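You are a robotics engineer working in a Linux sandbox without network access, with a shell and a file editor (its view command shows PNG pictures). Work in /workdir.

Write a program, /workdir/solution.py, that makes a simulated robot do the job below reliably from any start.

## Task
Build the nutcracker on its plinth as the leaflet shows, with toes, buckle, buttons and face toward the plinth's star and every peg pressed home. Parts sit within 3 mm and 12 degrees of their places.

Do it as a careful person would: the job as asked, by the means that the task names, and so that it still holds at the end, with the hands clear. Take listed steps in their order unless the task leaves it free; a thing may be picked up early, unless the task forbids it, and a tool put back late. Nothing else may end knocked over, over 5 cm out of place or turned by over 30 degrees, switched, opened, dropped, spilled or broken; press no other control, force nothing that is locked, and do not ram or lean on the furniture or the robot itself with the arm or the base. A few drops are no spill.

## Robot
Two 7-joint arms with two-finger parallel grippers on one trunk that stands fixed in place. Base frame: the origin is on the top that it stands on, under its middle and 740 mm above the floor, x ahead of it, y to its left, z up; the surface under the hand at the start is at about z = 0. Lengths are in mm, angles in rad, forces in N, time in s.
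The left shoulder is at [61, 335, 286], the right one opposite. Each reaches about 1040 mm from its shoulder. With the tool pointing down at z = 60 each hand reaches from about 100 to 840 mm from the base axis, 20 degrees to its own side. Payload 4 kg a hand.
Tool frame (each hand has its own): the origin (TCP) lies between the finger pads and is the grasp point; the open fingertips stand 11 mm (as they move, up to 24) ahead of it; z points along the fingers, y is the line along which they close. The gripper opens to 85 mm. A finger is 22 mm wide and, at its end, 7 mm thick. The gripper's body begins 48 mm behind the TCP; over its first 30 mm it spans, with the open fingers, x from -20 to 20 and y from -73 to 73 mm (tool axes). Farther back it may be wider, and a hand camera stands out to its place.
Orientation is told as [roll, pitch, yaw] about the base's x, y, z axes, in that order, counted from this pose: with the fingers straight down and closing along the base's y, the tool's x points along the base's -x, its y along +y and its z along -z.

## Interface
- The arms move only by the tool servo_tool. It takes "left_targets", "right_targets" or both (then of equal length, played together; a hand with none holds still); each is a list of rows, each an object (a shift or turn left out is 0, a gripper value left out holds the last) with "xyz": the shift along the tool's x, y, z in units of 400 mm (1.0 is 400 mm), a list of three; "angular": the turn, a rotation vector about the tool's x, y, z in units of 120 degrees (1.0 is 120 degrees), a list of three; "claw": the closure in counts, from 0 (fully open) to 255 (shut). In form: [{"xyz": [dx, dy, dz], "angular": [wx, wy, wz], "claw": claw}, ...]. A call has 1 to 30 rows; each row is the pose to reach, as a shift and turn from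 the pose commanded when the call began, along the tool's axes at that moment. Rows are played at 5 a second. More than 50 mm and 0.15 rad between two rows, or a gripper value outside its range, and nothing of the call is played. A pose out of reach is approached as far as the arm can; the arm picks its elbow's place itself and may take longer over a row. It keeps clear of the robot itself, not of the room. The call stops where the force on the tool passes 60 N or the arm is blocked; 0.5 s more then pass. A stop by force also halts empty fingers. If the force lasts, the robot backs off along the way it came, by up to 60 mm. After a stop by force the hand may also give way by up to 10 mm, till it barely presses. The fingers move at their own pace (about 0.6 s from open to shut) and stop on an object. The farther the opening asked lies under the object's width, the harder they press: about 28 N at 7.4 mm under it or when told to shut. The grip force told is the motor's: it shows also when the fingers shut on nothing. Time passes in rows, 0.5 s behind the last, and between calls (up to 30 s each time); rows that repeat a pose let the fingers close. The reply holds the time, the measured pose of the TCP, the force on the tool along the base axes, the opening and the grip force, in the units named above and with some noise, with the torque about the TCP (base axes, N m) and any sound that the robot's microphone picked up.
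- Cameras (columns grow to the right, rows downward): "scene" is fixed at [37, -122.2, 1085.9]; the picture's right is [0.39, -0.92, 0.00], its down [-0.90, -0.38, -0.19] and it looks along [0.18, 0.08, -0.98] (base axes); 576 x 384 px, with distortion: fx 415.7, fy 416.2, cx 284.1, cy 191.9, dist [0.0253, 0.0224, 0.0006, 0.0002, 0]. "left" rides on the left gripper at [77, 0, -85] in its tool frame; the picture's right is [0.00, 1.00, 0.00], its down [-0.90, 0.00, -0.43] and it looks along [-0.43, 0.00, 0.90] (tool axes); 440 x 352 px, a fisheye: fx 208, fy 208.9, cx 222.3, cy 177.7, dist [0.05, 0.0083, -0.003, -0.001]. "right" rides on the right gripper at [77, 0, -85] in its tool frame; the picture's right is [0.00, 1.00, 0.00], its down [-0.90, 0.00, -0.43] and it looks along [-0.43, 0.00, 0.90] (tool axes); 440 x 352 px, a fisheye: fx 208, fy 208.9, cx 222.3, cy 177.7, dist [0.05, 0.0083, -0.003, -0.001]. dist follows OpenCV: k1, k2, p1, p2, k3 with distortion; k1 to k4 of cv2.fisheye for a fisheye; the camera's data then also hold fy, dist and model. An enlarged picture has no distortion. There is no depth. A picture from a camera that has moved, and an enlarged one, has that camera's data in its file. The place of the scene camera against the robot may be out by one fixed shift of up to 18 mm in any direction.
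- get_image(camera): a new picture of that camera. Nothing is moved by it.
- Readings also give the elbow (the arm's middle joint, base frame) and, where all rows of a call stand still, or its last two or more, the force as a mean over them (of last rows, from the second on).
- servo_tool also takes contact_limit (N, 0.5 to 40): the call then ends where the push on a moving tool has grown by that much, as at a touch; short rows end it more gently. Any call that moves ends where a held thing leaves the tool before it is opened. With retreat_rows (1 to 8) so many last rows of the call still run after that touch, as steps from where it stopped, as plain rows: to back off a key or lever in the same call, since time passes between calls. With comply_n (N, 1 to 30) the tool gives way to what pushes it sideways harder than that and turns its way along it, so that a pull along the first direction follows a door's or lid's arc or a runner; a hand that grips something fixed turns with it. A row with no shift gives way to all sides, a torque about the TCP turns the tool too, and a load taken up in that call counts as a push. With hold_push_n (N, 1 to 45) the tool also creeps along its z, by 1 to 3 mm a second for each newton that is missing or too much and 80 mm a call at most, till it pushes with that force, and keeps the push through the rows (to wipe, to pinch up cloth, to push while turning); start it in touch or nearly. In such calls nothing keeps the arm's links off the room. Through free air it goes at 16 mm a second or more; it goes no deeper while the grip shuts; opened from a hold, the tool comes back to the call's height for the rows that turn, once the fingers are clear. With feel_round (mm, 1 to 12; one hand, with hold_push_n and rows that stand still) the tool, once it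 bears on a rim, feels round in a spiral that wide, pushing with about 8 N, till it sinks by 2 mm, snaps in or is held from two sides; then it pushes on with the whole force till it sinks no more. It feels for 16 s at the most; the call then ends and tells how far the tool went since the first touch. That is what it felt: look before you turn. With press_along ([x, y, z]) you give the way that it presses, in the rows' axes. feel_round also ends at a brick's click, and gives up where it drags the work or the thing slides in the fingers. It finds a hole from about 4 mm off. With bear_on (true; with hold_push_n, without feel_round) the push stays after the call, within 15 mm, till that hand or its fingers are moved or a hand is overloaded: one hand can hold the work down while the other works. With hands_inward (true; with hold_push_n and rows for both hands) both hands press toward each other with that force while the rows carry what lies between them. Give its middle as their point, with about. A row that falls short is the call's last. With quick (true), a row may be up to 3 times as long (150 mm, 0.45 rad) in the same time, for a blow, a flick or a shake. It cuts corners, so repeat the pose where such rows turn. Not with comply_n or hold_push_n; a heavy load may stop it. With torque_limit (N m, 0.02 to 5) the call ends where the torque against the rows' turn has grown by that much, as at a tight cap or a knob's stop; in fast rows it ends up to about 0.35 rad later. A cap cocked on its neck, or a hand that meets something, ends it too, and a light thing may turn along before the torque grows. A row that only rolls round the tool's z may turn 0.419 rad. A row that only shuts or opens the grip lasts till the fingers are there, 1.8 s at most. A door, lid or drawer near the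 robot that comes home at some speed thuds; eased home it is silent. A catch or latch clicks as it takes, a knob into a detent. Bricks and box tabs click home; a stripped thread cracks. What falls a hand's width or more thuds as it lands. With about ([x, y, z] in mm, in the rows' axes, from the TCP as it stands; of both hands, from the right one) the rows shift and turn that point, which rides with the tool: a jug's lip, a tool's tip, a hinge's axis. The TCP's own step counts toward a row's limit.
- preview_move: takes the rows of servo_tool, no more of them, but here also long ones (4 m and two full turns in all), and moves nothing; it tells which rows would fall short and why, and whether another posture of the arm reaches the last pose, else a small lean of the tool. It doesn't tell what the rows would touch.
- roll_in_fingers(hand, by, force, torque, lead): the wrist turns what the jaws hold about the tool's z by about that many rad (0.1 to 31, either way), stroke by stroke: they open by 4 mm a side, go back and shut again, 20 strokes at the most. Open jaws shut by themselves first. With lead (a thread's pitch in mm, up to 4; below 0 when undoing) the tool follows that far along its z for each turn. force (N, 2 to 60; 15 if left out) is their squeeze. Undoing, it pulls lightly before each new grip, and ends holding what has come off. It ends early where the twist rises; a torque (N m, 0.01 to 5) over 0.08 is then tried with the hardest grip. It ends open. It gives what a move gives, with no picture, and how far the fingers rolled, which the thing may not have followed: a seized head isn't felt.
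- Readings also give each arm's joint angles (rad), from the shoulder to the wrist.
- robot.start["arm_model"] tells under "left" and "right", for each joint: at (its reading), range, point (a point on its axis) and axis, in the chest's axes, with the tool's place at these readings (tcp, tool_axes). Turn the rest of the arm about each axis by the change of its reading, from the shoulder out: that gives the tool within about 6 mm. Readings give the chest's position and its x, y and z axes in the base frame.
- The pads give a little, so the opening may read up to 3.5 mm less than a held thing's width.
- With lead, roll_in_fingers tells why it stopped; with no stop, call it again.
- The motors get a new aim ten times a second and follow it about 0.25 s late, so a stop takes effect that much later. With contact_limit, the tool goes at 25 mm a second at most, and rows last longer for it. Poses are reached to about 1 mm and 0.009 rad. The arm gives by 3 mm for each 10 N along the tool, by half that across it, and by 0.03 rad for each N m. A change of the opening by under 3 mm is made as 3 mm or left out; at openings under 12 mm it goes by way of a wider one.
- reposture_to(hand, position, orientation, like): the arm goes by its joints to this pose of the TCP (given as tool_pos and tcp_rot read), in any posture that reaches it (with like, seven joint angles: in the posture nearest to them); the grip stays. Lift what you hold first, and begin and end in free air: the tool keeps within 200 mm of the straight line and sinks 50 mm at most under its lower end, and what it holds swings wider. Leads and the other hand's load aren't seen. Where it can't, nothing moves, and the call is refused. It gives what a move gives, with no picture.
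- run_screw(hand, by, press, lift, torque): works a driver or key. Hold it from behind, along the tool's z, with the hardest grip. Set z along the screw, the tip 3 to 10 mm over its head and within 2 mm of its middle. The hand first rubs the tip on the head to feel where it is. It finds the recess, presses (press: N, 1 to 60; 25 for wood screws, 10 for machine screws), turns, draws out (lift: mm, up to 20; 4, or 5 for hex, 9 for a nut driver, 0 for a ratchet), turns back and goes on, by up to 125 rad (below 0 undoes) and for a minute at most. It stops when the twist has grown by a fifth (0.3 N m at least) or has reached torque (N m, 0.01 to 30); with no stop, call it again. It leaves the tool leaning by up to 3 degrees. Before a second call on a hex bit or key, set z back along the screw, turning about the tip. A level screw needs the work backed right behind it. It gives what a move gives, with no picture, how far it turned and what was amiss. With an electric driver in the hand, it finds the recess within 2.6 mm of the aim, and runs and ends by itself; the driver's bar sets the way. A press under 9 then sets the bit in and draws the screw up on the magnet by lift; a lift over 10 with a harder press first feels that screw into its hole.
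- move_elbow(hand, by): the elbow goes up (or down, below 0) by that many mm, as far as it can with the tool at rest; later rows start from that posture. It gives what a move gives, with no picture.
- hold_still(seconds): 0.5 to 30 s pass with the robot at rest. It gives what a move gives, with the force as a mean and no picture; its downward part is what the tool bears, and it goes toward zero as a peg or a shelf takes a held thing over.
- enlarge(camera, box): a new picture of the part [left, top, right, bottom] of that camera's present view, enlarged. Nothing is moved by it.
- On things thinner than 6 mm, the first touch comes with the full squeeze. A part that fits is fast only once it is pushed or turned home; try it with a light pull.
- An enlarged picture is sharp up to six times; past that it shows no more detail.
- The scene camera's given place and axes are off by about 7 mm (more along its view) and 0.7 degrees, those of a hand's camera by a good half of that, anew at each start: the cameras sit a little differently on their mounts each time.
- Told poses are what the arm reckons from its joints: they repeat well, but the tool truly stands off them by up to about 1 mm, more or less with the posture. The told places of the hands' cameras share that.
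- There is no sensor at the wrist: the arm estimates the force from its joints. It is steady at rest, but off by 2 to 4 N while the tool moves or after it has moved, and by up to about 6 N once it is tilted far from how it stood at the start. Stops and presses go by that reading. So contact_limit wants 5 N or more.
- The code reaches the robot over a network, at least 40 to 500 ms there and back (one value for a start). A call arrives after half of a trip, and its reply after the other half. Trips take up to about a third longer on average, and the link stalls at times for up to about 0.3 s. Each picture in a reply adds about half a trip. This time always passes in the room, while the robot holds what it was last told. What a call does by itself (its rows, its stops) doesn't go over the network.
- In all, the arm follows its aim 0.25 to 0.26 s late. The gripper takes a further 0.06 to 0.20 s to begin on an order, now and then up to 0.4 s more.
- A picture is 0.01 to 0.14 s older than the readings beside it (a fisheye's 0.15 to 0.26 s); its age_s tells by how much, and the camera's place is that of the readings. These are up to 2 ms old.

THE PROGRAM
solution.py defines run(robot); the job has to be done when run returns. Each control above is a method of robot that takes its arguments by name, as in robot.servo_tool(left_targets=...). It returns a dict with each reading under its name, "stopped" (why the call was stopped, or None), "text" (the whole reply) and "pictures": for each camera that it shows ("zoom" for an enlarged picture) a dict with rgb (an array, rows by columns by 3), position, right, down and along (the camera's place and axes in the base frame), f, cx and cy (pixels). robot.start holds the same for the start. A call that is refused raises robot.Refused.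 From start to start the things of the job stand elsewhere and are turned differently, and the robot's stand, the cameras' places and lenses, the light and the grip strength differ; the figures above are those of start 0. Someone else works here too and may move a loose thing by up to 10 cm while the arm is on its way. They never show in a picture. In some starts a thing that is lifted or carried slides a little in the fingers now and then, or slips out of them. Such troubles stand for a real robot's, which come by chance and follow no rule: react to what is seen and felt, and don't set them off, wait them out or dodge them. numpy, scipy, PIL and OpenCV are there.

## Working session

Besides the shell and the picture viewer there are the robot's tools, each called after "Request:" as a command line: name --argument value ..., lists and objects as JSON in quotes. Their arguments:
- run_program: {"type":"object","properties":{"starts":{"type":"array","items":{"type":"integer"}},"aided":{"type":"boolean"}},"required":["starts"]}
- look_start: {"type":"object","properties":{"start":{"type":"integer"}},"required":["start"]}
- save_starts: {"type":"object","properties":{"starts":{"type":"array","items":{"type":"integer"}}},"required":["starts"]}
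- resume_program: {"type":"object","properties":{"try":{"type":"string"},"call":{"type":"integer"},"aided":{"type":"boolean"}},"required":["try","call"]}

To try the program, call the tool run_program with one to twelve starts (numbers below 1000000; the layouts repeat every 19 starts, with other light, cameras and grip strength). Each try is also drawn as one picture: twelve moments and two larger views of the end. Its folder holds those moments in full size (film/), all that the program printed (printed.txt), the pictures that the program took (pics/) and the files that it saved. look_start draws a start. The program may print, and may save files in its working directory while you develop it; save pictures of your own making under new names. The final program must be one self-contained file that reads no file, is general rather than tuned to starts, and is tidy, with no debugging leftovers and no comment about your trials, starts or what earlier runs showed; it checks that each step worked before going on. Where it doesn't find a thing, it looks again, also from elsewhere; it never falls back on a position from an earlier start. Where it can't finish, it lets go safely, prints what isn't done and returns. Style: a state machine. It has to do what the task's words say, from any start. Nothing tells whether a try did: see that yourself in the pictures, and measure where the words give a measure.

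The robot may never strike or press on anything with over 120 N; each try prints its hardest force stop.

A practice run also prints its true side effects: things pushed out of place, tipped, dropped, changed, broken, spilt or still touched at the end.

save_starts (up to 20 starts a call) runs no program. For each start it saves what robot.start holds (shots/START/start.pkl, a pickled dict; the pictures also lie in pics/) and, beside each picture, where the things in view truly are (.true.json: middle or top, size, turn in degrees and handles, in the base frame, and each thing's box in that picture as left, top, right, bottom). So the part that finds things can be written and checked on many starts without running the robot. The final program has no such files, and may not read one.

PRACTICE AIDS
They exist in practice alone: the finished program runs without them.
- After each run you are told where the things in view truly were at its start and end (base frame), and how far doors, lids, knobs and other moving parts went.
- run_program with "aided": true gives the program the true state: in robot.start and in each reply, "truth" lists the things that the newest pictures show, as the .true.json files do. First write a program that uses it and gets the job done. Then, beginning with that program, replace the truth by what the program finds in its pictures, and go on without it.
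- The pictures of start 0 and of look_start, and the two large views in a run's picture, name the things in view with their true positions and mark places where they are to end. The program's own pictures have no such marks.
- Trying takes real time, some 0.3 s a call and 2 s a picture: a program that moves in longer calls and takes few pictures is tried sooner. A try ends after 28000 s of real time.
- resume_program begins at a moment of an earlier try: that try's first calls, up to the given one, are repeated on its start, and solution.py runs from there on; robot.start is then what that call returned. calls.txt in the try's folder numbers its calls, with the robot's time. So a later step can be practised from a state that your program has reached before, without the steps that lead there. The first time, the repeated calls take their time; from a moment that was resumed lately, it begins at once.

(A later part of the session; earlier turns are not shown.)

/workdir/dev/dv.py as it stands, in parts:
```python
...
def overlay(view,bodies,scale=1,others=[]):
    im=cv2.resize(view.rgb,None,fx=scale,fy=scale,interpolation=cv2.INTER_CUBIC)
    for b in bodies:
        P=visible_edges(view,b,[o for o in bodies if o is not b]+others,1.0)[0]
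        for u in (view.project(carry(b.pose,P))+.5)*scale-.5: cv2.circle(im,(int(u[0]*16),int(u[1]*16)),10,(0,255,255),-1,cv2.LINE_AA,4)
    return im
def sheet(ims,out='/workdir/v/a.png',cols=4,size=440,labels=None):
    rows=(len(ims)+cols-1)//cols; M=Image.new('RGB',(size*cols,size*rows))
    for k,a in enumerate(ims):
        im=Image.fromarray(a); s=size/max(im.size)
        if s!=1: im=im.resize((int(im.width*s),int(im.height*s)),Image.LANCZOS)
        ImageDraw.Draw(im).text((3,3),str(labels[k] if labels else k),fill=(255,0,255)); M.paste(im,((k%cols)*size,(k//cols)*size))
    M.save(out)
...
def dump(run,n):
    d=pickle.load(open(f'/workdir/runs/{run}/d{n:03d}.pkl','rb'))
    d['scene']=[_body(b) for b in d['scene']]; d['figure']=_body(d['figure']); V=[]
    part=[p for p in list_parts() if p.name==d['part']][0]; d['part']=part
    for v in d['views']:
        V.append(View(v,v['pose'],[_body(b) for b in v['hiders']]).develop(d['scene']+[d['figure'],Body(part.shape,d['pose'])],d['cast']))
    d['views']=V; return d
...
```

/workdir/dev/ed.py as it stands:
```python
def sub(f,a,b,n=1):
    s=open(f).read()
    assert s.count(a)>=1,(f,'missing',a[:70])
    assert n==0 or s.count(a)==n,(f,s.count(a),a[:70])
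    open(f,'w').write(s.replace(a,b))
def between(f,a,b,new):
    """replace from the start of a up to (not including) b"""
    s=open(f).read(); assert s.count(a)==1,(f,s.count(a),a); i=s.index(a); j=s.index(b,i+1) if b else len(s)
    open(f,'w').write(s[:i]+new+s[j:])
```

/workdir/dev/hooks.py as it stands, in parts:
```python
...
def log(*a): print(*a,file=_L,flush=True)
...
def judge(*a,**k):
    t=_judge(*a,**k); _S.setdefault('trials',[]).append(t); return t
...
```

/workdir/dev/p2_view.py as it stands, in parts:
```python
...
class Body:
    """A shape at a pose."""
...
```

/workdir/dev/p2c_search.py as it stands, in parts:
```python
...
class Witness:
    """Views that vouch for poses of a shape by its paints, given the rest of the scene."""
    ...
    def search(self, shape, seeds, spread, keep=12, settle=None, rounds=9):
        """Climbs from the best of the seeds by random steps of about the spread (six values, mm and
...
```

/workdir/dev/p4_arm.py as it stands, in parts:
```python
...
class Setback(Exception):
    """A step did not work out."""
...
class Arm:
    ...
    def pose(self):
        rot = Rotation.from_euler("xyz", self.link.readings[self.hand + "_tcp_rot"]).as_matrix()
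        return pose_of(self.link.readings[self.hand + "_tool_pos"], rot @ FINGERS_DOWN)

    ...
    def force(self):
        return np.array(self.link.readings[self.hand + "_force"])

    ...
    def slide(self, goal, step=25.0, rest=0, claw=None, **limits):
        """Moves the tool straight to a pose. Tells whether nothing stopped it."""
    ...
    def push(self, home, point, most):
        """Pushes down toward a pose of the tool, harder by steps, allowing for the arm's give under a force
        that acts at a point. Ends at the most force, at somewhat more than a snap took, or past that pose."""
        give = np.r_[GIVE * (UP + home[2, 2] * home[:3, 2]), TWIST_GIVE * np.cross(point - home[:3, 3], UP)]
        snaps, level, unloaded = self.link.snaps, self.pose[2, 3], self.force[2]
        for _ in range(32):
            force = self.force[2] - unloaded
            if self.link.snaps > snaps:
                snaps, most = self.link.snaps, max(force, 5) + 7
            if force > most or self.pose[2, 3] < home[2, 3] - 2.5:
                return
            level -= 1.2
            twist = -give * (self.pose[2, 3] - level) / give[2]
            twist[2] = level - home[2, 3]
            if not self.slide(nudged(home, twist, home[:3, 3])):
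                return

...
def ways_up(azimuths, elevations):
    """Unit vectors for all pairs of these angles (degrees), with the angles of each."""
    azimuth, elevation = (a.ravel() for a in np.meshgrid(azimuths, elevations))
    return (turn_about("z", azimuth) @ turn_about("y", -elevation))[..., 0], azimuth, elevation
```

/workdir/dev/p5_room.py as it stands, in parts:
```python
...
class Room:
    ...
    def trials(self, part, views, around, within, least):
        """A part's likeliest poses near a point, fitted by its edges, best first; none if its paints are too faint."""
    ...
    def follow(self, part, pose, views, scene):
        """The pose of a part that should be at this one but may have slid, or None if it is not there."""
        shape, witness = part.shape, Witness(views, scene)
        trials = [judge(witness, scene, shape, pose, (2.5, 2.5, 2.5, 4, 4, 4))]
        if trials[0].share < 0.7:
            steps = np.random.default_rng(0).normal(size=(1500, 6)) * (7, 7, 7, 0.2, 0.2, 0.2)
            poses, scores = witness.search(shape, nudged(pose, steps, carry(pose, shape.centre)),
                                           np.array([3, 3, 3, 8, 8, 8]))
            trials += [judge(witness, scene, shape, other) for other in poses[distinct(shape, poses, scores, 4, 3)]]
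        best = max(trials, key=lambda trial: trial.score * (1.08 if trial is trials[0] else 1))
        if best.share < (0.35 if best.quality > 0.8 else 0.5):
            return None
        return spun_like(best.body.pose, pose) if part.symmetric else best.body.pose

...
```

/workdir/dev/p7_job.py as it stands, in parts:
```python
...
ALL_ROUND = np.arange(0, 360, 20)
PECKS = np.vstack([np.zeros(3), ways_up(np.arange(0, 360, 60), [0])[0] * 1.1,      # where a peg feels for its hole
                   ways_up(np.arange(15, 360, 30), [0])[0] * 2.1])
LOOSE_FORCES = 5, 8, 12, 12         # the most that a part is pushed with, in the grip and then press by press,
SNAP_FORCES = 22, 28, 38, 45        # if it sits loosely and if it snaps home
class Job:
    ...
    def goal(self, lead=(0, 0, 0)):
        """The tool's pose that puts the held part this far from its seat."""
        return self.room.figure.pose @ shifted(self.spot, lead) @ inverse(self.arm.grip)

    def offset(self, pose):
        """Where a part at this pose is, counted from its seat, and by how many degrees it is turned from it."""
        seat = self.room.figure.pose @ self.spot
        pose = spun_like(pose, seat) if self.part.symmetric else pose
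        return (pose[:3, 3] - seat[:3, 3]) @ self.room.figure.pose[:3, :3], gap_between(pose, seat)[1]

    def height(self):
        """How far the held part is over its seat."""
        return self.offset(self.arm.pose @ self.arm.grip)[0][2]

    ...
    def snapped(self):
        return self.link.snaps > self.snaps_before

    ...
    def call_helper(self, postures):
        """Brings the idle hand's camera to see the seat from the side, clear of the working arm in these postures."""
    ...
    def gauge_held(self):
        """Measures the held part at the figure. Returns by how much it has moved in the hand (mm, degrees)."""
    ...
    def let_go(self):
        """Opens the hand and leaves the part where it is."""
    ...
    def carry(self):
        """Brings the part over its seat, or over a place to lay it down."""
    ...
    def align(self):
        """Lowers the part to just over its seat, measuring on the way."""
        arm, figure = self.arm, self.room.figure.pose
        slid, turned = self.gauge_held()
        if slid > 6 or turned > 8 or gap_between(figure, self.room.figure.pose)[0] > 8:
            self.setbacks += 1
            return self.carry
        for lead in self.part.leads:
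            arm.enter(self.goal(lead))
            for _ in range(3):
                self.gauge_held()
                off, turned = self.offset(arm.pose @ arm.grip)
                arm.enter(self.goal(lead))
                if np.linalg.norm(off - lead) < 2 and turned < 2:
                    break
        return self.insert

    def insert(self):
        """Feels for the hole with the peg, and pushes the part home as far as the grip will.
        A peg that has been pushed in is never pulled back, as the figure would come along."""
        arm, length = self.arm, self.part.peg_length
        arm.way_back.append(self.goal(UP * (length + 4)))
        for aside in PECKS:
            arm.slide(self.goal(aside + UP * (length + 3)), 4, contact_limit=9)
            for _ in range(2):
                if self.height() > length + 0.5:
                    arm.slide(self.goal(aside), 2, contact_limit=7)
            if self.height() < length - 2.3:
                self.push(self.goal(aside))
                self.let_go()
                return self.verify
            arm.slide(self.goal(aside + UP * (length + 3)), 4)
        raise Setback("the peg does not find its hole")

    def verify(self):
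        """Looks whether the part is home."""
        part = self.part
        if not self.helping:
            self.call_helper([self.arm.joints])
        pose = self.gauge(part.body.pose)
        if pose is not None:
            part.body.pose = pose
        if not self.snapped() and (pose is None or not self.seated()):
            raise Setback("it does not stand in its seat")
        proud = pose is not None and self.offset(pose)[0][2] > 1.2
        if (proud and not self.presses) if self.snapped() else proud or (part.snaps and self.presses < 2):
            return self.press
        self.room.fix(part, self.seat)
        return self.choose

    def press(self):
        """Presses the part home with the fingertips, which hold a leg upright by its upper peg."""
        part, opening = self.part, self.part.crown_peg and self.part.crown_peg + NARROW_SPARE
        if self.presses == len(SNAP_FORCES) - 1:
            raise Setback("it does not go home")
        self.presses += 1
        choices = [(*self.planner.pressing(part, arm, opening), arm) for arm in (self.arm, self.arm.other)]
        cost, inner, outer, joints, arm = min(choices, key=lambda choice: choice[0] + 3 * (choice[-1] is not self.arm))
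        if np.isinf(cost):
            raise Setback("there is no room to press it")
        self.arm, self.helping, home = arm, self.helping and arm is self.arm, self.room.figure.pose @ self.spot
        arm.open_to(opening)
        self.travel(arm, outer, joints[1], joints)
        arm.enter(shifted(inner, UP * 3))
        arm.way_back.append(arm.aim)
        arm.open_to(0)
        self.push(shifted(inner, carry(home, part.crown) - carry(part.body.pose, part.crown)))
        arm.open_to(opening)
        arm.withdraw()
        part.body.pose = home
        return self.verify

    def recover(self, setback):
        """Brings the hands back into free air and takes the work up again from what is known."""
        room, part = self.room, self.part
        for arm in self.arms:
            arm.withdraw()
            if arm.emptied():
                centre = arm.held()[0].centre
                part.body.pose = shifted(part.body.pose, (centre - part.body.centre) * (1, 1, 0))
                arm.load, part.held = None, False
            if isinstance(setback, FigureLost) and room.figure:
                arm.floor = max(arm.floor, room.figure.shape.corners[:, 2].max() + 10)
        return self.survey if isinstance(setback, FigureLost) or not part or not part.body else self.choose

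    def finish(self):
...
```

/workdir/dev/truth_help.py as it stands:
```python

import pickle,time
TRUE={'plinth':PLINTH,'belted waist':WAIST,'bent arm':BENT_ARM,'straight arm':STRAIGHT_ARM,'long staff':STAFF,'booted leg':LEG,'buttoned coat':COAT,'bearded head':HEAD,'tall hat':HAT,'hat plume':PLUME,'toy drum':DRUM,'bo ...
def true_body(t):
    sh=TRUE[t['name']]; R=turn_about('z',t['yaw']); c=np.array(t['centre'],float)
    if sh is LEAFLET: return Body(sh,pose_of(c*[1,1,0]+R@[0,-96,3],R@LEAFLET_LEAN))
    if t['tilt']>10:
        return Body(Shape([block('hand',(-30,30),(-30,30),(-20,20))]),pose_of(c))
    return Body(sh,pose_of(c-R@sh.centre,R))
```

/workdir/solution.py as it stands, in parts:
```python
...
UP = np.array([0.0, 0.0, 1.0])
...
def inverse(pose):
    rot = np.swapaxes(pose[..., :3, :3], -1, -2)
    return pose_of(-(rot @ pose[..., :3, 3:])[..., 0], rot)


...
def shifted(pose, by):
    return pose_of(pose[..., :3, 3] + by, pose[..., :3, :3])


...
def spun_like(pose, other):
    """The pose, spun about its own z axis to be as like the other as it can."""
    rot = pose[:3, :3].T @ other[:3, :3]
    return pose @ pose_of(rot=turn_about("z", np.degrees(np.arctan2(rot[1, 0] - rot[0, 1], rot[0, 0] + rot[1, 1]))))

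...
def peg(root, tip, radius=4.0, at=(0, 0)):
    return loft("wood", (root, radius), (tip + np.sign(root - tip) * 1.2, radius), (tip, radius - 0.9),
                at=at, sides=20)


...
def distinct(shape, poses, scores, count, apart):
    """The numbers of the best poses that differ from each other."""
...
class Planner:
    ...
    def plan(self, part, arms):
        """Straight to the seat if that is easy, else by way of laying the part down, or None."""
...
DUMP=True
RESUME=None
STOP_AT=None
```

View /workdir/v/a.png

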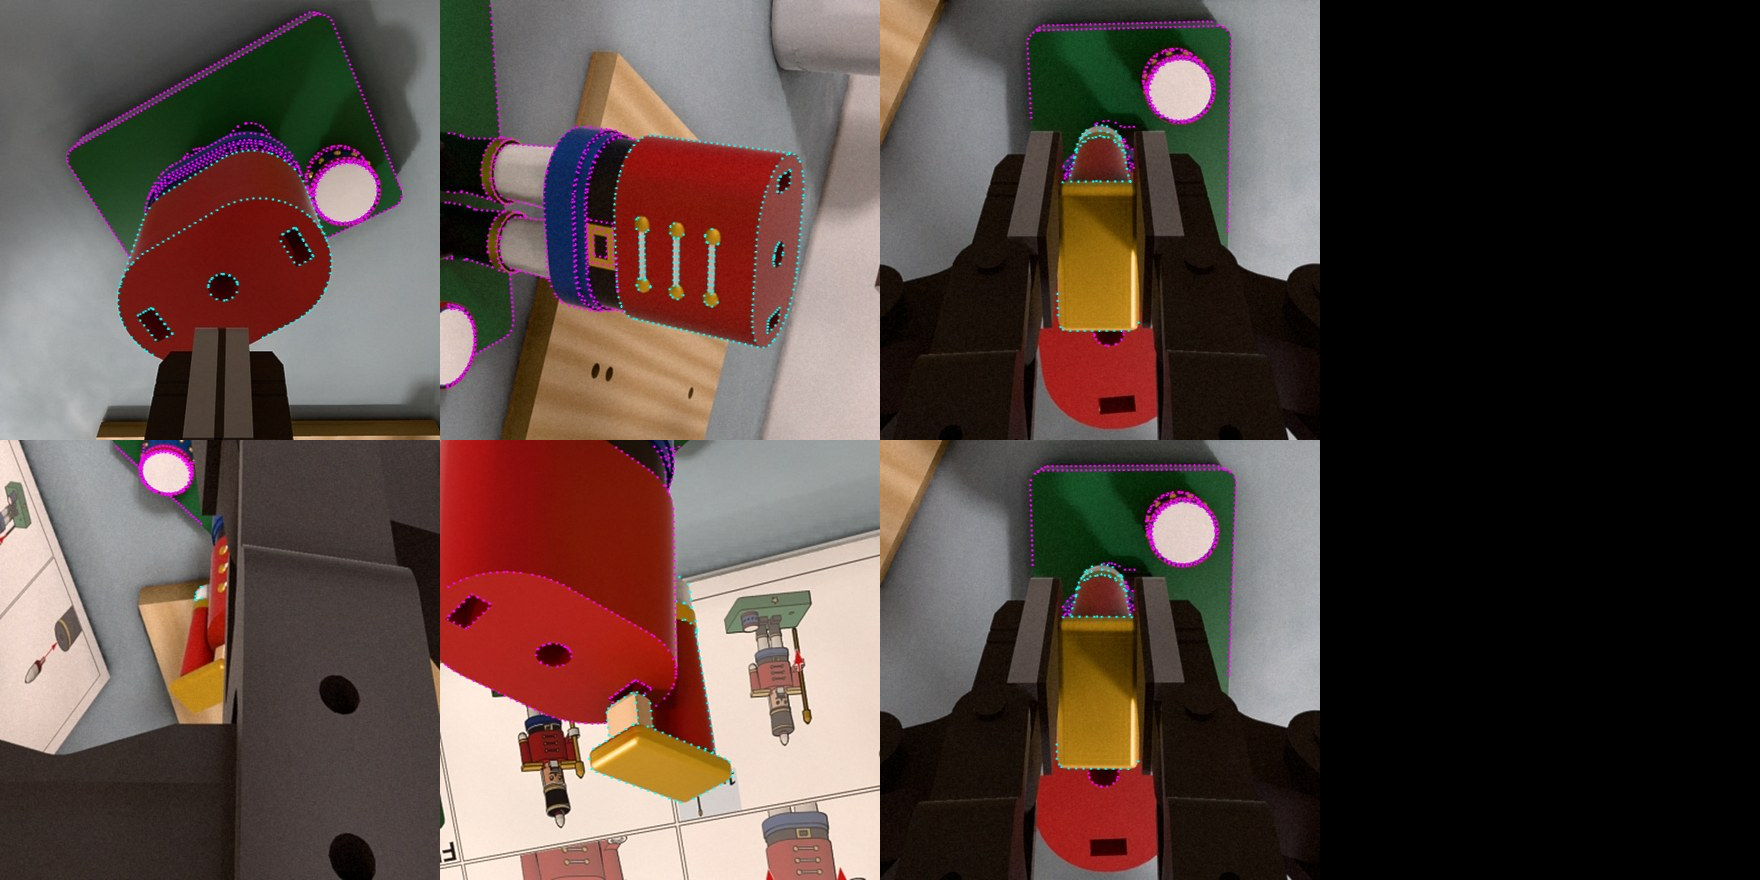

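```bash
cd /workdir/runs; sed -n '505,514p' 017_start6/calls.txt | cut -c1-200; python3 - <<'E'
import glob,pickle,re
from PIL import Image
for r in sorted(glob.glob('017_start*')+glob.glob('015_start*')):
    out=[]
    for f in sorted(glob.glob(r+'/o*_gauge*.jpg')):
        w,h=Image.open(f).size
        if w<1.5*h: out.append(f.split('/')[1][1:4]+f.split('gauge')[1][:-4][:9])
    print(r,len(glob.glob(r+'/o*_gauge*.jpg')),' '.join(out))
E
cd ../dev; sed -n 1,189p p3_robot.py
```

```text
505 891.5 s reposture_to
506 894.6 s reposture_to
507 897.7 s reposture_to
508 901.4 s reposture_to
509 905.1 s reposture_to
510 908.9 s reposture_to
511 912.0 s reposture_to
512 915.0 s reposture_to
513 916.3 s hold_still
514 916.5 s enlarge
015_start0 40 038_coat 039_coat 061_head 062_head 063_head
015_start1 42 021_drum 022_drum
015_start2 33 013_first_le 014_first_le 019_second_l 020_second_l 044_straight 045_straight 046_straight 061_head 062_head 067_hat 068_hat
015_start3 40 
017_start4 34 034_waist 035_waist 046_straight 047_straight
017_start5 56 031_waist 033_waist 036_waist 039_waist 040_waist
017_start6 41 046_straight 047_straight 052_straight 053_straight
017_start7 38 019_second_l 020_second_l 021_second_l 045_straight 046_straight
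017_start8 35 061_waist 062_waist
017_start9 36 


# ---------------------------------------------------------------- the robot's geometry

FINGERS_DOWN = np.diag([-1.0, 1.0, -1.0])
CAMERA_MOUNT = pose_of([77, 0, -85], turn_about("y", -25.5) @ turn_about("z", 90))
FAR = 60.0      # gaps wider than this are not told apart


def fingertip(width):
    """How far the fingertips stand ahead of the TCP at this opening."""
    return np.sqrt(57.5 ** 2 - (width / 2 - 5.5) ** 2) - 33


@functools.lru_cache(None)
def hand_balls(width):
    """Balls (x, y, z, radius) in the tool's frame that fill the hand, with room to spare behind the pads."""
    pad, tip = width / 2, fingertip(width)
    knuckle = np.array([0, np.interp(width, (0, 40, 85), (54, 59, 63)), np.interp(width, (0, 85), (-62, -86)), 14])
    joint = np.array([0, pad + 22, tip - 51, 14])
    side = [(x, pad + 3.5, tip - z, 3.5) for x in (-7.5, 0, 7.5) for z in (3.5, 10, 17, 25, 34)]
    side += [(x, pad + y, tip - 0.5, 0.6) for x in (-10.5, 10.5) for y in (0.6, 6.5)]
    side += [(x, pad + 6.5, tip - z, 6.5) for x in (-4, 4) for z in (13, 24, 35)]
    side += [joint, (joint + knuckle) / 2, knuckle, (0, 16, -68, 24), (0, 24, -86, 24)]
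    side += [(x, pad + 7, tip - 49, 10) for x in (-8, 8)] + [(x, pad / 2 + 10, tip / 2 - 64, 12) for x in (-10, 10)]
    side += [(62, 28, -152, 28)]
    middle = [(0, 0, -122, 47), (0, 0, -160, 46), (0, 0, -205, 47), (0, 0, -255, 50), (0, 0, -308, 55),
              (81, 0, -98, 25), (54, 0, -110, 16), (-41, 0, -97, 27)]
    return np.concatenate([side, np.multiply(side, (1, -1, 1, 1)), middle])


def balls_for(widths, shape=None, grips=None):
    """For each opening the hand's balls, and behind them those of a shape held at each grip."""
    balls = np.array([hand_balls(round(width)) for width in np.clip(widths, 0, 85)])
    if shape is None:
        return balls
    skin = carry(grips, shape.skin(40)[0])
    return np.concatenate([balls, np.concatenate([skin, np.full(skin.shape[:-1] + (1,), 3.0)], -1)], 1)


@functools.lru_cache(None)
def hand_shape(width):
    pad, tip = width / 2, fingertip(width)
    solids = [loft("hand", (-100, 39), (-310, 42), sides=12), block("hand", (-20, 20), (-43, 43), (-102, -47)),
              block("hand", (36, 101), (-16, 16), (-124, -87)), block("hand", (-54, -27), (-16, 16), (-119, -81)),
              block("hand", (38, 81), (-50, 50), (-166, -137))]
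    for side in (-1, 1):
        solids += [block("hand", (-11, 11), side * np.array([pad, pad + 7]), (tip - 38, tip)),
                   block("hand", (-9, 9), side * np.array([pad + 7, pad + 13]), (tip - 44, tip - 6)),
                   Solid([(x * wide, side * y, z) for x in (-1, 1) for wide, y, z in (
                       (14, pad, tip - 38), (14, pad + 31, tip - 44), (20, 70, -62), (20, 68, -91), (20, 8, -85))],
                       "hand")]
    return Shape(solids)


@functools.lru_cache(None)
def limb_shape(length):
    return Shape([loft("hand", (-45, 50), (length + 45, 50), sides=12)], [barrel(50, (-45, length + 45))])


def frame_along(way):
    """Some rotation whose z axis points that way."""
    way = unit(way)
    across = unit(np.cross(way, [0.31, 0.95, 0.02]))
    return np.stack([across, np.cross(way, across), way], -1)


def clearance(bodies, centres, radii):
    """The least gap between the bodies and each set of balls (sets by balls by 3)."""
    flat = centres.reshape(-1, 3)
    sizes = np.broadcast_to(radii, centres.shape[:-1]).ravel()
    gaps, squares = np.full(len(flat), FAR), np.sum(flat ** 2, 1)
    for body in bodies:
        middle = body.centre
        near = np.nonzero(squares - 2 * flat @ middle + middle @ middle < (body.shape.radius + FAR + sizes) ** 2)[0]
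        if not len(near):
            continue
        local, gap = body.pose[:3, :3].T @ (flat[near] - body.pose[:3, 3]).T, np.inf
        for centre, half, rounding in body.shape.bulks:
            x, y, z = np.abs(local - centre[:, None]) - (half - (rounding, rounding, 0))[:, None]
            side = np.sqrt(np.maximum(x, 0) ** 2 + np.maximum(y, 0) ** 2) + np.minimum(np.maximum(x, y), 0) - rounding
            gap = np.minimum(gap, np.sqrt(np.maximum(side, 0) ** 2 + np.maximum(z, 0) ** 2)
                             + np.minimum(np.maximum(side, z), 0))
        gaps[near] = np.minimum(gaps[near], gap - sizes[near])
    return gaps.reshape(centres.shape[:-1]).min(-1)


def gaps_at(bodies, tools, balls):
    """The least gap between the bodies and balls that ride on the tool, at each of its poses."""
    return clearance(bodies, carry(tools, balls[..., :3]), balls[..., 3])


def tightness(gaps):
    """What it costs to work in so little room."""
    return np.where(gaps > 1.5, (np.maximum(7 - gaps, 0) / 4) ** 2, np.inf)


def backed(tools, by):
    """Tool poses drawn back along the fingers."""
    return shifted(tools, -tools[..., :3, 2] * np.asarray(by)[..., None])


def limbs_at(points):
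    """Points along the upper arm and the forearm, from those on the joints' axes."""
    shoulder, elbow, wrist = (points[:, None, k] for k in (1, 3, 5))
    return np.concatenate([shoulder + (elbow - shoulder) * np.linspace(0.4, 1, 5)[:, None],
                           elbow + (wrist - elbow) * np.linspace(0.2, 0.8, 4)[:, None]], 1)


class Chain:
    """The seven joints of one arm: rolls and bends by turns."""

    def __init__(self, model, chest):
        self.reference = np.array(model["at"])
        self.low, self.high = np.transpose(model["range"])
        self.points, self.axes = np.add(model["point"], chest), unit(model["axis"])
        self.tool = pose_of(np.add(model["tcp"], chest), turn(rotvec_of(np.transpose(model["tool_axes"]))))
        self.stretched, points, axes = self.forward(np.zeros(7))
        self.signs = np.round(axes[:, 1] + axes[:, 2])
        self.shoulder = np.append(points[0, :2], points[1, 2])
        self.lengths = np.diff([points[1, 2], points[3, 2], points[5, 2], self.stretched[2, 3]])

    def forward(self, joints):
        """The tool's pose, and a point on each joint's axis and its direction."""
        rot, shift, points, axes = np.eye(3), np.zeros(joints.shape[:-1] + (3,)), [], []
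        for point, axis, angle in zip(self.points, self.axes, np.moveaxis(joints - self.reference, -1, 0)):
            points.append(rot @ point + shift)
            axes.append(rot @ axis + 0 * shift)
            cross, angle = np.cross(np.eye(3), axis), angle[..., None, None]
            rot = rot @ (np.eye(3) + np.sin(angle) * cross + (1 - np.cos(angle)) * (cross @ cross))
            shift = points[-1] - rot @ point
        return pose_of(shift, rot) @ self.tool, np.stack(points, -2), np.stack(axes, -2)

    def refine(self, poses, joints, rounds=6):
        """Postures near these that reach the poses, and whether they do."""
        for _ in range(rounds):
            tool, points, axes = self.forward(joints)
            miss = np.concatenate([(poses[..., :3, 3] - tool[..., :3, 3]) / 300,
                                   rotvec_of(poses[..., :3, :3] @ np.swapaxes(tool[..., :3, :3], -1, -2))], -1)
            slopes = np.concatenate([np.cross(axes, tool[..., None, :3, 3] - points) / 300, axes], -1)
            normal = np.swapaxes(slopes, -1, -2) @ slopes + 1e-3 * np.eye(6)
            step = (slopes @ np.linalg.solve(normal, miss[..., None]))[..., 0]
            joints = joints + step / np.maximum(1, 2 * np.abs(step).max(-1, keepdims=True))
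        return joints, (np.linalg.norm(miss, axis=-1) < 4e-3) & (self.leeway(joints).min(-1) > 0.05)

    def leeway(self, joints):
        return np.minimum(joints - self.low, self.high - joints)

    def sketch(self, poses, swivels):
        """Rough postures for each pose: for each swivel of the elbow, the wrist bent either way."""
        upper, fore, hand = self.lengths
        poses = poses[:, None]
        span = poses[..., :3, 3] - hand * poses[..., :3, 2] - self.shoulder
        far, way = np.linalg.norm(span, axis=-1, keepdims=True), unit(span)
        out = np.clip((far ** 2 + upper ** 2 - fore ** 2) / (2 * far * upper), -1, 1)
        aside = unit(np.cross(UP, way))
        swivels = np.radians(swivels)[:, None]
        arm = way * out + (np.cross(way, aside) * np.cos(swivels) + aside * np.sin(swivels)) * np.sqrt(1 - out ** 2)
        forearm = unit(span - upper * arm)
        facing = np.where(np.sum(arm[..., :2] * forearm[..., :2], -1) * arm[..., 2]
                          >= np.sum(arm[..., :2] ** 2, -1) * forearm[..., 2], 1, -1)
        angles = [np.arctan2(facing * arm[..., 1], facing * arm[..., 0]), facing * np.arccos(arm[..., 2])]
        rot = turn_about("z", np.degrees(angles[0])) @ turn_about("y", np.degrees(angles[1]))
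        local = np.einsum("...ij,...i->...j", rot, forearm)
        angles += [np.arctan2(local[..., 1], local[..., 0]), np.arccos(np.clip(local[..., 2], -1, 1))]
        rot = rot @ turn_about("z", np.degrees(angles[2])) @ turn_about("y", np.degrees(angles[3]))
        rest = np.swapaxes(rot, -1, -2) @ poses[..., :3, :3] @ self.stretched[:3, :3].T
        return self.signs * np.concatenate([np.stack(angles + [
            np.arctan2(bend * rest[..., 1, 2], bend * rest[..., 0, 2]), bend * np.arccos(np.clip(rest[..., 2, 2], -1, 1)),
            np.arctan2(bend * rest[..., 2, 1], -bend * rest[..., 2, 0])], -1) for bend in (1, -1)], 1)

    def strain(self, joints):
        """How awkward postures are: near a joint's end, or with a straight wrist or elbow."""
        return (np.sum(np.maximum(0.45 - self.leeway(joints), 0) ** 2, -1) * 12
                + np.sum(np.maximum(0.6 - np.abs(joints[..., [3, 5]]), 0) ** 2, -1) * 14)

    def reach_costs(self, poses):
        """About how awkward it is to reach each pose."""
        joints = self.sketch(poses, (0, 40, -40))
        return np.where(self.leeway(joints).min(-1) > 0, self.strain(joints), 15).min(1)

    def limb_gaps(self, bodies, joints):
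        """The least gap of the upper arm and forearm to the bodies and to the arm's own hand."""
        tool, points, _ = self.forward(joints)
        shoulder, elbow = points[:, 1:2], points[:, 3:4]
        hand = hand_balls(85)[hand_balls(85)[:, 3] > 13]
        away, way = carry(tool, hand[:, :3]) - shoulder, unit(elbow - shoulder)
        away -= way * np.clip(np.sum(away * way, -1, keepdims=True), 0, self.lengths[0])
        return np.minimum(clearance(bodies, limbs_at(points), 58), (np.linalg.norm(away, axis=-1) - hand[:, 3] - 55).min(1))
```

```bash
cd /workdir/runs; for r in 015_start1 017_start*; do echo -n "$r: "; awk '/^INSERT/{p=$2; n=0; s=""} /lim=7/{ if(p!=""){n++; match($0,/off=\[[^]]*\]/); t=substr($0,RSTART,RLENGTH); k=split(t,a," "); h=a[k]; sub(/\]/,"",h); s=s" "h} } /^(VERIFY|RECOVER)/{ if(p!="") printf "%s:%s; ", substr(p,1,3), s; p=""}' $r/log.txt; echo; done; for r in 017_start*; do grep -H -B3 -e 'RECOVER.*moved' -e 'RECOVER.*short' -e 'RECOVER.*suits' $r/log.txt | cut -c1-170 | sed 's/log.txt//' | grep -v 'lim=None'; done
```

```text
015_start1: fir: 5.3; sec: ; dru: 4.3; wai: 0.1; coa: 5.7; str: 0.3; ben: 0.1; hea: ; hat: 3.7; plu: ; sta: 11.2 -0.7; 
017_start4: fir: 4.6; sec: 4.7; dru: 3.3; wai: 10.6 10.5  10.9 10.5 0.9; coa: 5.5; str: -0.3; ben: -0.1; hea: 5.6; hat: 1.9; plu: 1.7; sta: 0.1; 
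017_start5: fir: 6.5; sec: 5.1; dru: 3.8; wai: 0.3; coa: 6.5; str: 0.4; ben: -0.3; 
017_start6: fir: 5.5; sec: 5.6; dru: 3.7; wai: 0.1; coa: 7.2; str:  10.7 9.7 10.3 10.3  9.4 ; str: 0.5; ben: 0.4; hea: 7.5; hat: ; plu: 1.6; sta: -0.1; 
017_start7: fir: ; sec: 5.2; dru: 3.3; wai: 0.3; coa: 6.9; str: 0.2; ben: 11.2 11.2 11.1 -0.3; hea: 5.7; hat: 6.9; plu: 1.5; sta: 0.2; 
017_start8: fir: 5.5; sec: 4.2; dru: 4.8; wai: 10.4 10.9 10.9 10.9 10.9 10.5 ; coa: 5.5; str: -0.1; ben: 0.1; hea: 5.8; hat: 3.9; plu: 1.8; sta: 0.2; 
017_start9: fir: ; sec: 5.5; dru: ; wai: 10.3 10.3 10.2 0.5; coa: 8.5 6.5; str: 0.3; ben: 0.2; hea: 4.4; hat: 3.9; plu: 2.1; sta: 0.4; 
017_start4/-   plan l c=11.2 g=3.2 w=33+13.0 as=0 at=[21.4 -3.4  1.8] lean 30/30 [259.3 103.   11.1]
017_start4/-   follow o005 first 0.01/-3.0 best[2] 0.34/1.2 moved None
017_start4/:RECOVER first leg #92 t=177 real=182 it has moved
017_start6/-   plan r c=7.4 g=0.0 w=34+None as=0 at=[20.4 -3.5  8. ] lean -1/29 [ 151.  -205.1   10.6]
017_start6/-   REFUSED reposture_to was refused: it found no way there; nothing moved [1.0, 0.92, -0.71, 1.35, -2.13, -0.7, -0.77] [0.97, 0.67, -0.42, 1.66, -1.33,
017_start6/-   REFUSED reposture_to was refused: it found no way there; nothing moved [0.98, 0.8, -0.57, 1.51, -1.72, -0.35, -0.66] [0.97, 0.67, -0.42, 1.66, -1.33
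017_start6/:RECOVER first leg #96 t=194 real=206 reposture_to was refused: it found no way there; nothing moved
--
017_start6/-   plan r c=1.7 g=1.5 w=14+13.0 as=0 at=[  0.    6.  169.3] lean 0/0 (-41, -15, 24)
017_start6/-   follow o085 first 0.67/1.2 best[2] 0.66/1.6 moved [6.8 3.8]
017_start6/:RECOVER staff #884 t=1594 real=1889 it has moved
017_start7/-CARRY plume #738 t=1517 real=1742
017_start7/-   plan r c=3.5 g=0.0 w=16+None as=0 at=[-22.4   1.9  13. ] lean -1/106 (0, 12, 242)
017_start7/-   REFUSED reposture_to was refused: it found no way there; nothing moved [-0.32, 0.82, -0.61, 2.0, -0.66, 1.52, -0.34] [-0.47, 1.09, -0.48, 1.93, -0.9
017_start7/:RECOVER plume #741 t=1525 real=1749 reposture_to was refused: it found no way there; nothing moved
--
017_start7/-   plan r c=1.7 g=1.5 w=14+13.0 as=0 at=[ -0.   -6.  166.8] lean 2/0 (-41, -15, 24)
017_start7/-   follow o077 first 0.62/1.3 best[1] 0.67/1.8 moved [9.8 7.4]
017_start7/:RECOVER staff #785 t=1591 real=1833 it has moved
017_start8/-PICK first leg #81 t=144 real=146
017_start8/-   plan None
017_start8/-   plan None
017_start8/:RECOVER first leg #81 t=144 real=164 no grasp suits
--
017_start8/-   plan r c=9.8 g=1.2 w=30+13.0 as=0 at=[-10.4 -12.4   4.5] lean 30/30 [203.7  52.2  15.4]
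017_start8/-   follow o046 first 0.03/-2.7 best[1] 0.21/0.8 moved None
017_start8/:RECOVER drum #488 t=896 real=958 it has moved
--
017_start8/-   plan r c=14.2 g=3.6 w=30+9.0 as=-4 at=[-18.7 -10.   15.7] lean 35/35 [ 264.7 -261.6   30.5]
017_start8/-   follow o048 first 0.91/2.7 moved [0.4 0.4]
017_start8/:RECOVER drum #509 t=946 real=1002 the hand fell short
017_start9/-LOCATE head #495 t=780 real=919
017_start9/-   REFUSED reposture_to was refused: it found no way there; nothing moved [1.07, 0.13, -0.3, 1.53, 0.18, 1.28, 0.69] [0.56, -0.14, -0.6, 1.59, -0.5, 0.
017_start9/-   REFUSED reposture_to was refused: it found no way there; nothing moved [0.99, -0.01, -0.28, 1.56, -0.16, 1.11, 0.57] [0.56, -0.14, -0.6, 1.59, -0.5,
017_start9/:RECOVER head #498 t=787 real=925 reposture_to was refused: it found no way there; nothing moved
--
017_start9/-   plan r c=2.1 g=1.7 w=14+13.0 as=0 at=[ -5.2  -3.  174.3] lean 0/1 (-41, -15, 24)
017_start9/-   follow o071 first 0.59/1.6 best[3] 0.65/2.0 moved [7.3 4.3]
017_start9/:RECOVER staff #698 t=1093 real=1333 it has moved
```

```bash
cd /workdir/dev; cat > t_fol.py <<'E'
from dv import *
ims=[];L=[]
for run,n in (('017_start6',85),('017_start7',77),('017_start9',71)):
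    d=dump(run,n); v=d['views'][0]; scene=d['scene']+[d['figure']]; sh=d['part'].shape
    w=Witness(d['views'],scene); t=judge(w,scene,sh,d['pose'],(2.5,2.5,2.5,4,4,4))
    ims+=[overlay(v,[Body(sh,d['pose'])],1,scene),overlay(v,[t.body],1,scene),np.array(Image.open(glob.glob(f'../runs/{run}/o{n:03d}*')[0]))]
    print(run,t.share,t.quality,t.score,t.body.pose[:3,3]-d['pose'][:3,3],t.body.pose[:3,2],d['pose'][:3,2])
sheet(ims,cols=3,size=440)
E
python3 t_fol.py
```

```text
017_start6 0.6666438023494801 1.207949421419833 1468.5269516047804 [-0.79 -0.11 -1.47] [-0.  0.  1.] [-0. -0.  1.]
017_start7 0.6157488221955326 1.2591718103048475 1461.158333609276 [-4.67 -0.25 -2.76] [ 0.05 -0.02  1.  ] [ 0.03 -0.03  1.  ]
017_start9 0.5910585826189326 1.5981274726772634 1778.7020996715667 [ 0.59  0.94 -2.36] [-0.  0.  1.] [0. 0. 1.]
```

View /workdir/v/a.png

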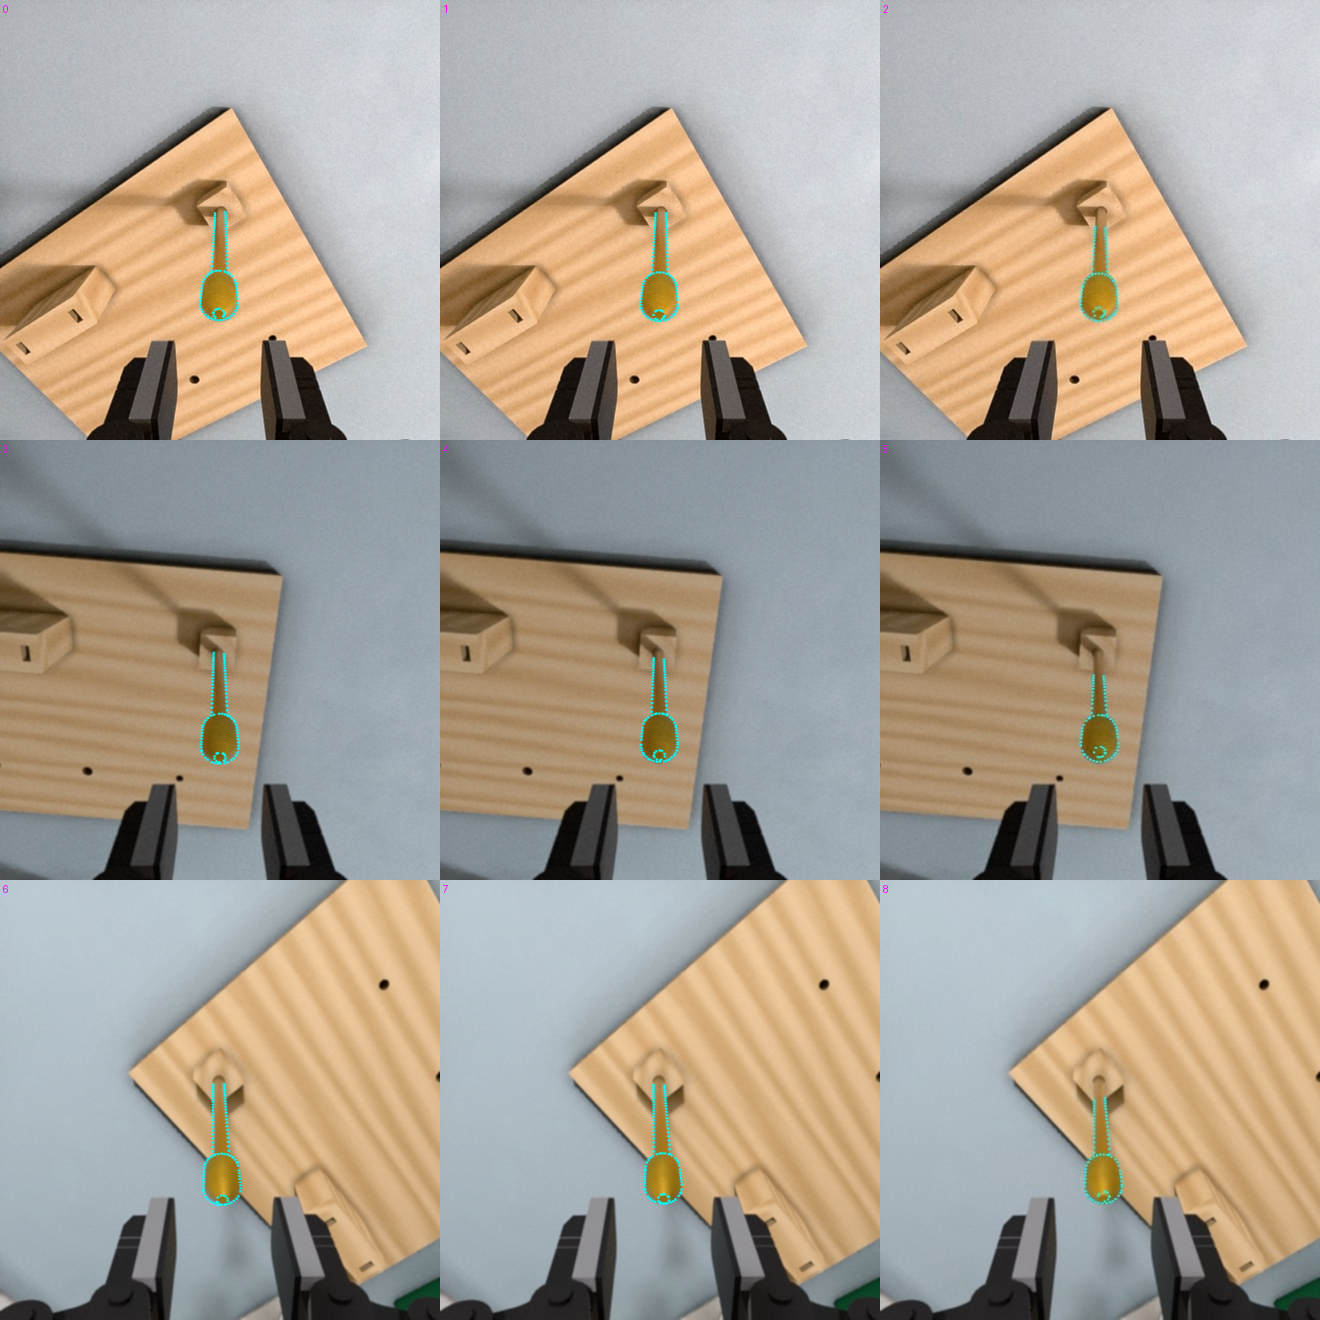

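```bash
cd /workdir/runs; python3 - <<'E'
import re,glob
rows=[]
for f in sorted(glob.glob('017_start*/log.txt')):
    st=''
    for l in open(f):
        if l[0].isupper(): st=' '.join(l.split('#')[0].split())
        m=re.search(r'(o\d+).*first ([\d.]+)/([-\d.]+) best\[(\d)\] ([\d.]+)/([-\d.]+) moved (.*)',l)
        if m and 'pin' not in l:
            mv=m[7].strip('[] \n').split()
            if mv==['None'] or float(mv[0])>2.5 or float(mv[1])>5 or float(m[2])<0.5: rows.append((float(m[5])-float(m[2]),f[9],m[1],st,m[2],m[3],m[5],m[6],mv))
        elif 'moved None' in l: print(f,l[:100])
for r in sorted(rows): print(f"{r[0]:.2f}",*r[1:8],*r[8])
E
```

```text
-0.07 5 o033 ALIGN waist 0.56 1.2 0.49 2.5 21. 25.6
-0.05 5 o031 ALIGN waist 0.56 1.2 0.51 2.5 21. 26.9
-0.05 5 o036 ALIGN waist 0.57 1.2 0.52 2.5 21.3 25.5
-0.01 6 o085 PICK staff 0.67 1.2 0.66 1.6 6.8 3.8
-0.01 7 o015 VERIFY first leg 0.68 1.7 0.67 1.7 1. 5.9
0.00 5 o064 ALIGN head 0.49 -0.6 0.49 -0.6 None
0.00 5 o065 INSPECT head 0.45 -0.6 0.45 -0.6 None
0.00 5 o067 ALIGN head 0.48 -0.6 0.48 -0.6 None
0.00 5 o068 INSPECT head 0.45 -0.6 0.45 -0.6 None
0.00 5 o070 ALIGN head 0.49 -0.6 0.49 -0.6 None
0.00 5 o071 INSPECT head 0.43 -0.8 0.43 -0.8 None
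0.00 5 o074 INSPECT head 0.42 -0.8 0.42 -0.8 None
0.00 5 o076 ALIGN head 0.48 -0.6 0.48 -0.6 None
0.00 5 o077 INSPECT head 0.43 -0.7 0.43 -0.7 None
0.00 5 o080 INSPECT head 0.45 -0.5 0.45 -0.5 None
0.00 5 o082 ALIGN head 0.49 -0.6 0.49 -0.6 None
0.00 5 o083 INSPECT head 0.43 -0.7 0.43 -0.7 None
0.00 5 o085 ALIGN head 0.49 -0.6 0.49 -0.6 None
0.00 5 o086 INSPECT head 0.46 -0.5 0.46 -0.5 None
0.00 5 o089 INSPECT head 0.46 -0.5 0.46 -0.5 None
0.00 5 o091 ALIGN head 0.49 -0.6 0.49 -0.6 None
0.00 5 o092 INSPECT head 0.45 -0.6 0.45 -0.6 None
0.00 5 o094 ALIGN head 0.49 -0.6 0.49 -0.6 None
0.00 5 o095 INSPECT head 0.45 -0.6 0.45 -0.6 None
0.00 5 o098 INSPECT head 0.44 -0.5 0.44 -0.5 None
0.00 5 o100 ALIGN head 0.49 -0.6 0.49 -0.6 None
0.00 5 o101 INSPECT head 0.45 -0.5 0.45 -0.5 None
0.00 5 o103 ALIGN head 0.49 -0.6 0.49 -0.6 None
0.00 6 o014 VERIFY first leg 0.67 1.2 0.67 1.2 0.7 8.
0.00 6 o073 ALIGN hat 0.65 0.6 0.65 0.6 3.3 5.7
0.00 7 o075 VERIFY plume 0.43 -0.0 0.43 -0.0 None
0.00 9 o018 VERIFY second leg 0.68 1.2 0.68 1.2 4.4 2.3
0.00 9 o054 INSPECT head 0.46 -0.6 0.46 -0.6 None
0.00 9 o057 VERIFY head 0.60 2.0 0.60 2.0 2.8 0.8
0.01 5 o073 ALIGN head 0.47 -0.6 0.48 -0.6 None
0.01 5 o079 ALIGN head 0.48 -0.6 0.49 -0.6 None
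0.01 5 o088 ALIGN head 0.49 -0.6 0.50 -0.6 None
0.01 5 o097 ALIGN head 0.48 -0.6 0.49 -0.6 None
0.01 7 o080 INSPECT staff 0.69 0.8 0.70 1.1 8.8 2.5
0.03 9 o053 ALIGN head 0.49 0.7 0.52 0.6 None
0.05 7 o077 PICK staff 0.62 1.3 0.67 1.8 9.8 7.4
0.06 9 o071 PICK staff 0.59 1.6 0.65 2.0 7.3 4.3
0.13 6 o072 INSPECT hat 0.58 2.6 0.71 2.3 3.6 5.8
0.14 6 o021 VERIFY second leg 0.43 1.6 0.57 1.6 7.2 4.3
0.18 8 o046 PICK drum 0.03 -2.7 0.21 0.8 None
0.19 6 o013 VERIFY first leg 0.53 1.0 0.72 1.2 7.1 2.2
0.29 6 o041 VERIFY coat 0.51 2.7 0.80 2.7 6.4 7.3
0.33 5 o034 ALIGN waist 0.27 0.3 0.60 0.9 21.6 25.4
0.33 4 o005 PICK first leg 0.01 -3.0 0.34 1.2 None
0.34 5 o037 ALIGN waist 0.26 0.3 0.60 0.9 21.8 25.4
0.37 5 o032 ALIGN waist 0.24 0.3 0.61 0.9 20.5 27.4
0.40 7 o081 ALIGN staff 0.30 -0.1 0.70 0.8 10.1 3.
0.46 5 o039 ALIGN waist 0.12 0.5 0.58 1.5 6. 0.2
```

```bash
cd /workdir/dev; rm -rf bak; mkdir bak; cp p*.py bak/; cat > e1.py <<'E'
from ed import *
sub('p5_room.py','''        trials = [judge(witness, scene, shape, pose, (2.5, 2.5, 2.5, 4, 4, 4))]
        if trials[0].share < 0.7:
''','''        best = judge(witness, scene, shape, pose, (2.5, 2.5, 2.5, 4, 4, 4))
        if best.share < 0.7:
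''')
sub('p5_room.py','''            trials += [judge(witness, scene, shape, other) for other in poses[distinct(shape, poses, scores, 4, 3)]]
        best = max(trials, key=lambda trial: trial.score * (1.08 if trial is trials[0] else 1))
        if best.share < (0.35 if best.quality > 0.8 else 0.5):
            return None
''','''            trials = [judge(witness, scene, shape, other) for other in poses[distinct(shape, poses, scores, 4, 3)]]
            best = max([trial for trial in trials if trial.share > max(best.share + 0.09, 0.45)],
                       key=lambda trial: trial.score, default=best)
        if best.share < 0.36 or best.share + best.quality / 5 < 0.2:
            return None
''')
sub('p4_arm.py','''        """Pushes down toward a pose of the tool, harder by steps, allowing for the arm's give under a force
        that acts at a point. Ends at the most force, at somewhat more than a snap took, or past that pose."""
''','''        """Pushes down toward a pose of the tool, harder by steps, making up for the arm's give and drift under
        a force at a point. Ends at the most force, at somewhat more than a snap took, or past that pose."""
''')
sub('p4_arm.py','''        snaps, level, unloaded = self.link.snaps, self.pose[2, 3], self.force[2]
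''','''        snaps, level, unloaded, against = self.link.snaps, self.pose[2, 3], self.force[2], np.zeros(2)
''')
sub('p4_arm.py','''            level -= 1.2
            twist = -give * (self.pose[2, 3] - level) / give[2]
            twist[2] = level - home[2, 3]
''','''            drift = (self.pose - home)[:2, 3]
            level, against = level - 1.2, np.clip(against - 0.6 * (drift - np.clip(drift, -0.3, 0.3)), -6, 6)
            twist = -give * (self.pose[2, 3] - level) / give[2]
            twist[:3] = *twist[:2] + against, level - home[2, 3]
''')
sub('p7_job.py','''PECKS = np.vstack([np.zeros(3), ways_up(np.arange(0, 360, 60), [0])[0] * 1.1,      # where a peg feels for its hole
                   ways_up(np.arange(15, 360, 30), [0])[0] * 2.1])
''','''PECKS = [np.vstack([np.zeros(3), ways_up(np.arange(first, 360, 90), [0])[0] * aside])     # where a peg feels
         for first, aside in ((0, 1.1), (45, 1.2), (0, 2.2), (45, 2.2))]                  # for its hole, round by round
''')
between('p7_job.py','''        arm, length = self.arm, self.part.peg_length
''','''    def verify(self):''','''        arm, length = self.arm, self.part.peg_length
        arm.way_back.append(self.goal(UP * (length + 4)))
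        for asides in PECKS:
            for aside in asides:
                arm.slide(self.goal(aside + UP * (length + 3)), 4, contact_limit=9)
                for _ in range(2):
                    if self.height() > length + 0.5:
                        arm.slide(self.goal(aside), 2, contact_limit=7)
                if self.height() < length - (2.3 if self.part.snaps else 5):
                    self.push(self.goal(aside))
                    self.let_go()
                    return self.verify
                arm.slide(self.goal(aside + UP * (length + 3)), 4)
            self.gauge_held()
        raise Setback("the peg does not find its hole")

''')
sub('p7_job.py','''        arm, figure = self.arm, self.room.figure.pose
        slid, turned''','''        arm, figure = self.arm, self.room.figure.pose
        if not self.helping:
            self.call_helper(self.plan.place.joints)
        slid, turned''')
sub('p7_job.py','''        proud = pose is not None and self.offset(pose)[0][2] > 1.2
        if (proud and not self.presses) if self.snapped() else proud or (part.snaps and self.presses < 2):
            return self.press
''','''        off, turned = self.offset(part.body.pose)
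        proud, askew = pose is not None and off[2] > 1.2, part.crown_peg and turned > 6 and self.presses < 3
        if askew or ((proud and not self.presses) if self.snapped() else proud or (part.snaps and self.presses < 2)):
            return self.press
''')
sub('p7_job.py','''        """Presses the part home with the fingertips, which hold a leg upright by its upper peg."""''','''        """Presses the part home with the fingertips, which hold a leg by its upper peg and turn it straight."""''')
sub('p7_job.py','''        self.push(shifted(inner, carry(home, part.crown) - carry(part.body.pose, part.crown)))
''','''        straight = spun_like(part.body.pose, home)
        self.push(shifted(straight @ inverse(part.body.pose) @ inner, carry(home, part.crown) - carry(straight, part.crown)))
''')
sub('p7_job.py','''        return self.survey if isinstance(setback, FigureLost) or not part or not part.body else self.choose
''','''        if isinstance(setback, FigureLost) or not part or not part.body:
            return self.survey
        return self.set_aside if part.held and self.setbacks % 5 == 4 else self.choose
''')
E
python3 e1.py; cat build.sh; ./build.sh; ls ../runs/017_start6/state1[69]*; sed -i "s#^RESUME=None#RESUME='/workdir/runs/017_start6/state190_verify.pkl'#; s#^STOP_AT=None#STOP_AT='choose'#" ../solution.py
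```

```text
#!/bin/sh
cd /workdir/dev; cat $(ls p[0-9]*.py | LC_ALL=C sort) > ../solution.py; [ "$1" = final ] || cat hooks.py >> ../solution.py; python3 -m pyflakes ../solution.py 2>/dev/null; python3 -c "compile(open('../solution.py').read(),'s','exec')"; wc -l ../solution.py
2435 ../solution.py
../runs/017_start6/state165_verify.pkl
../runs/017_start6/state168_press.pkl
../runs/017_start6/state190_verify.pkl
../runs/017_start6/state193_choose.pkl
```

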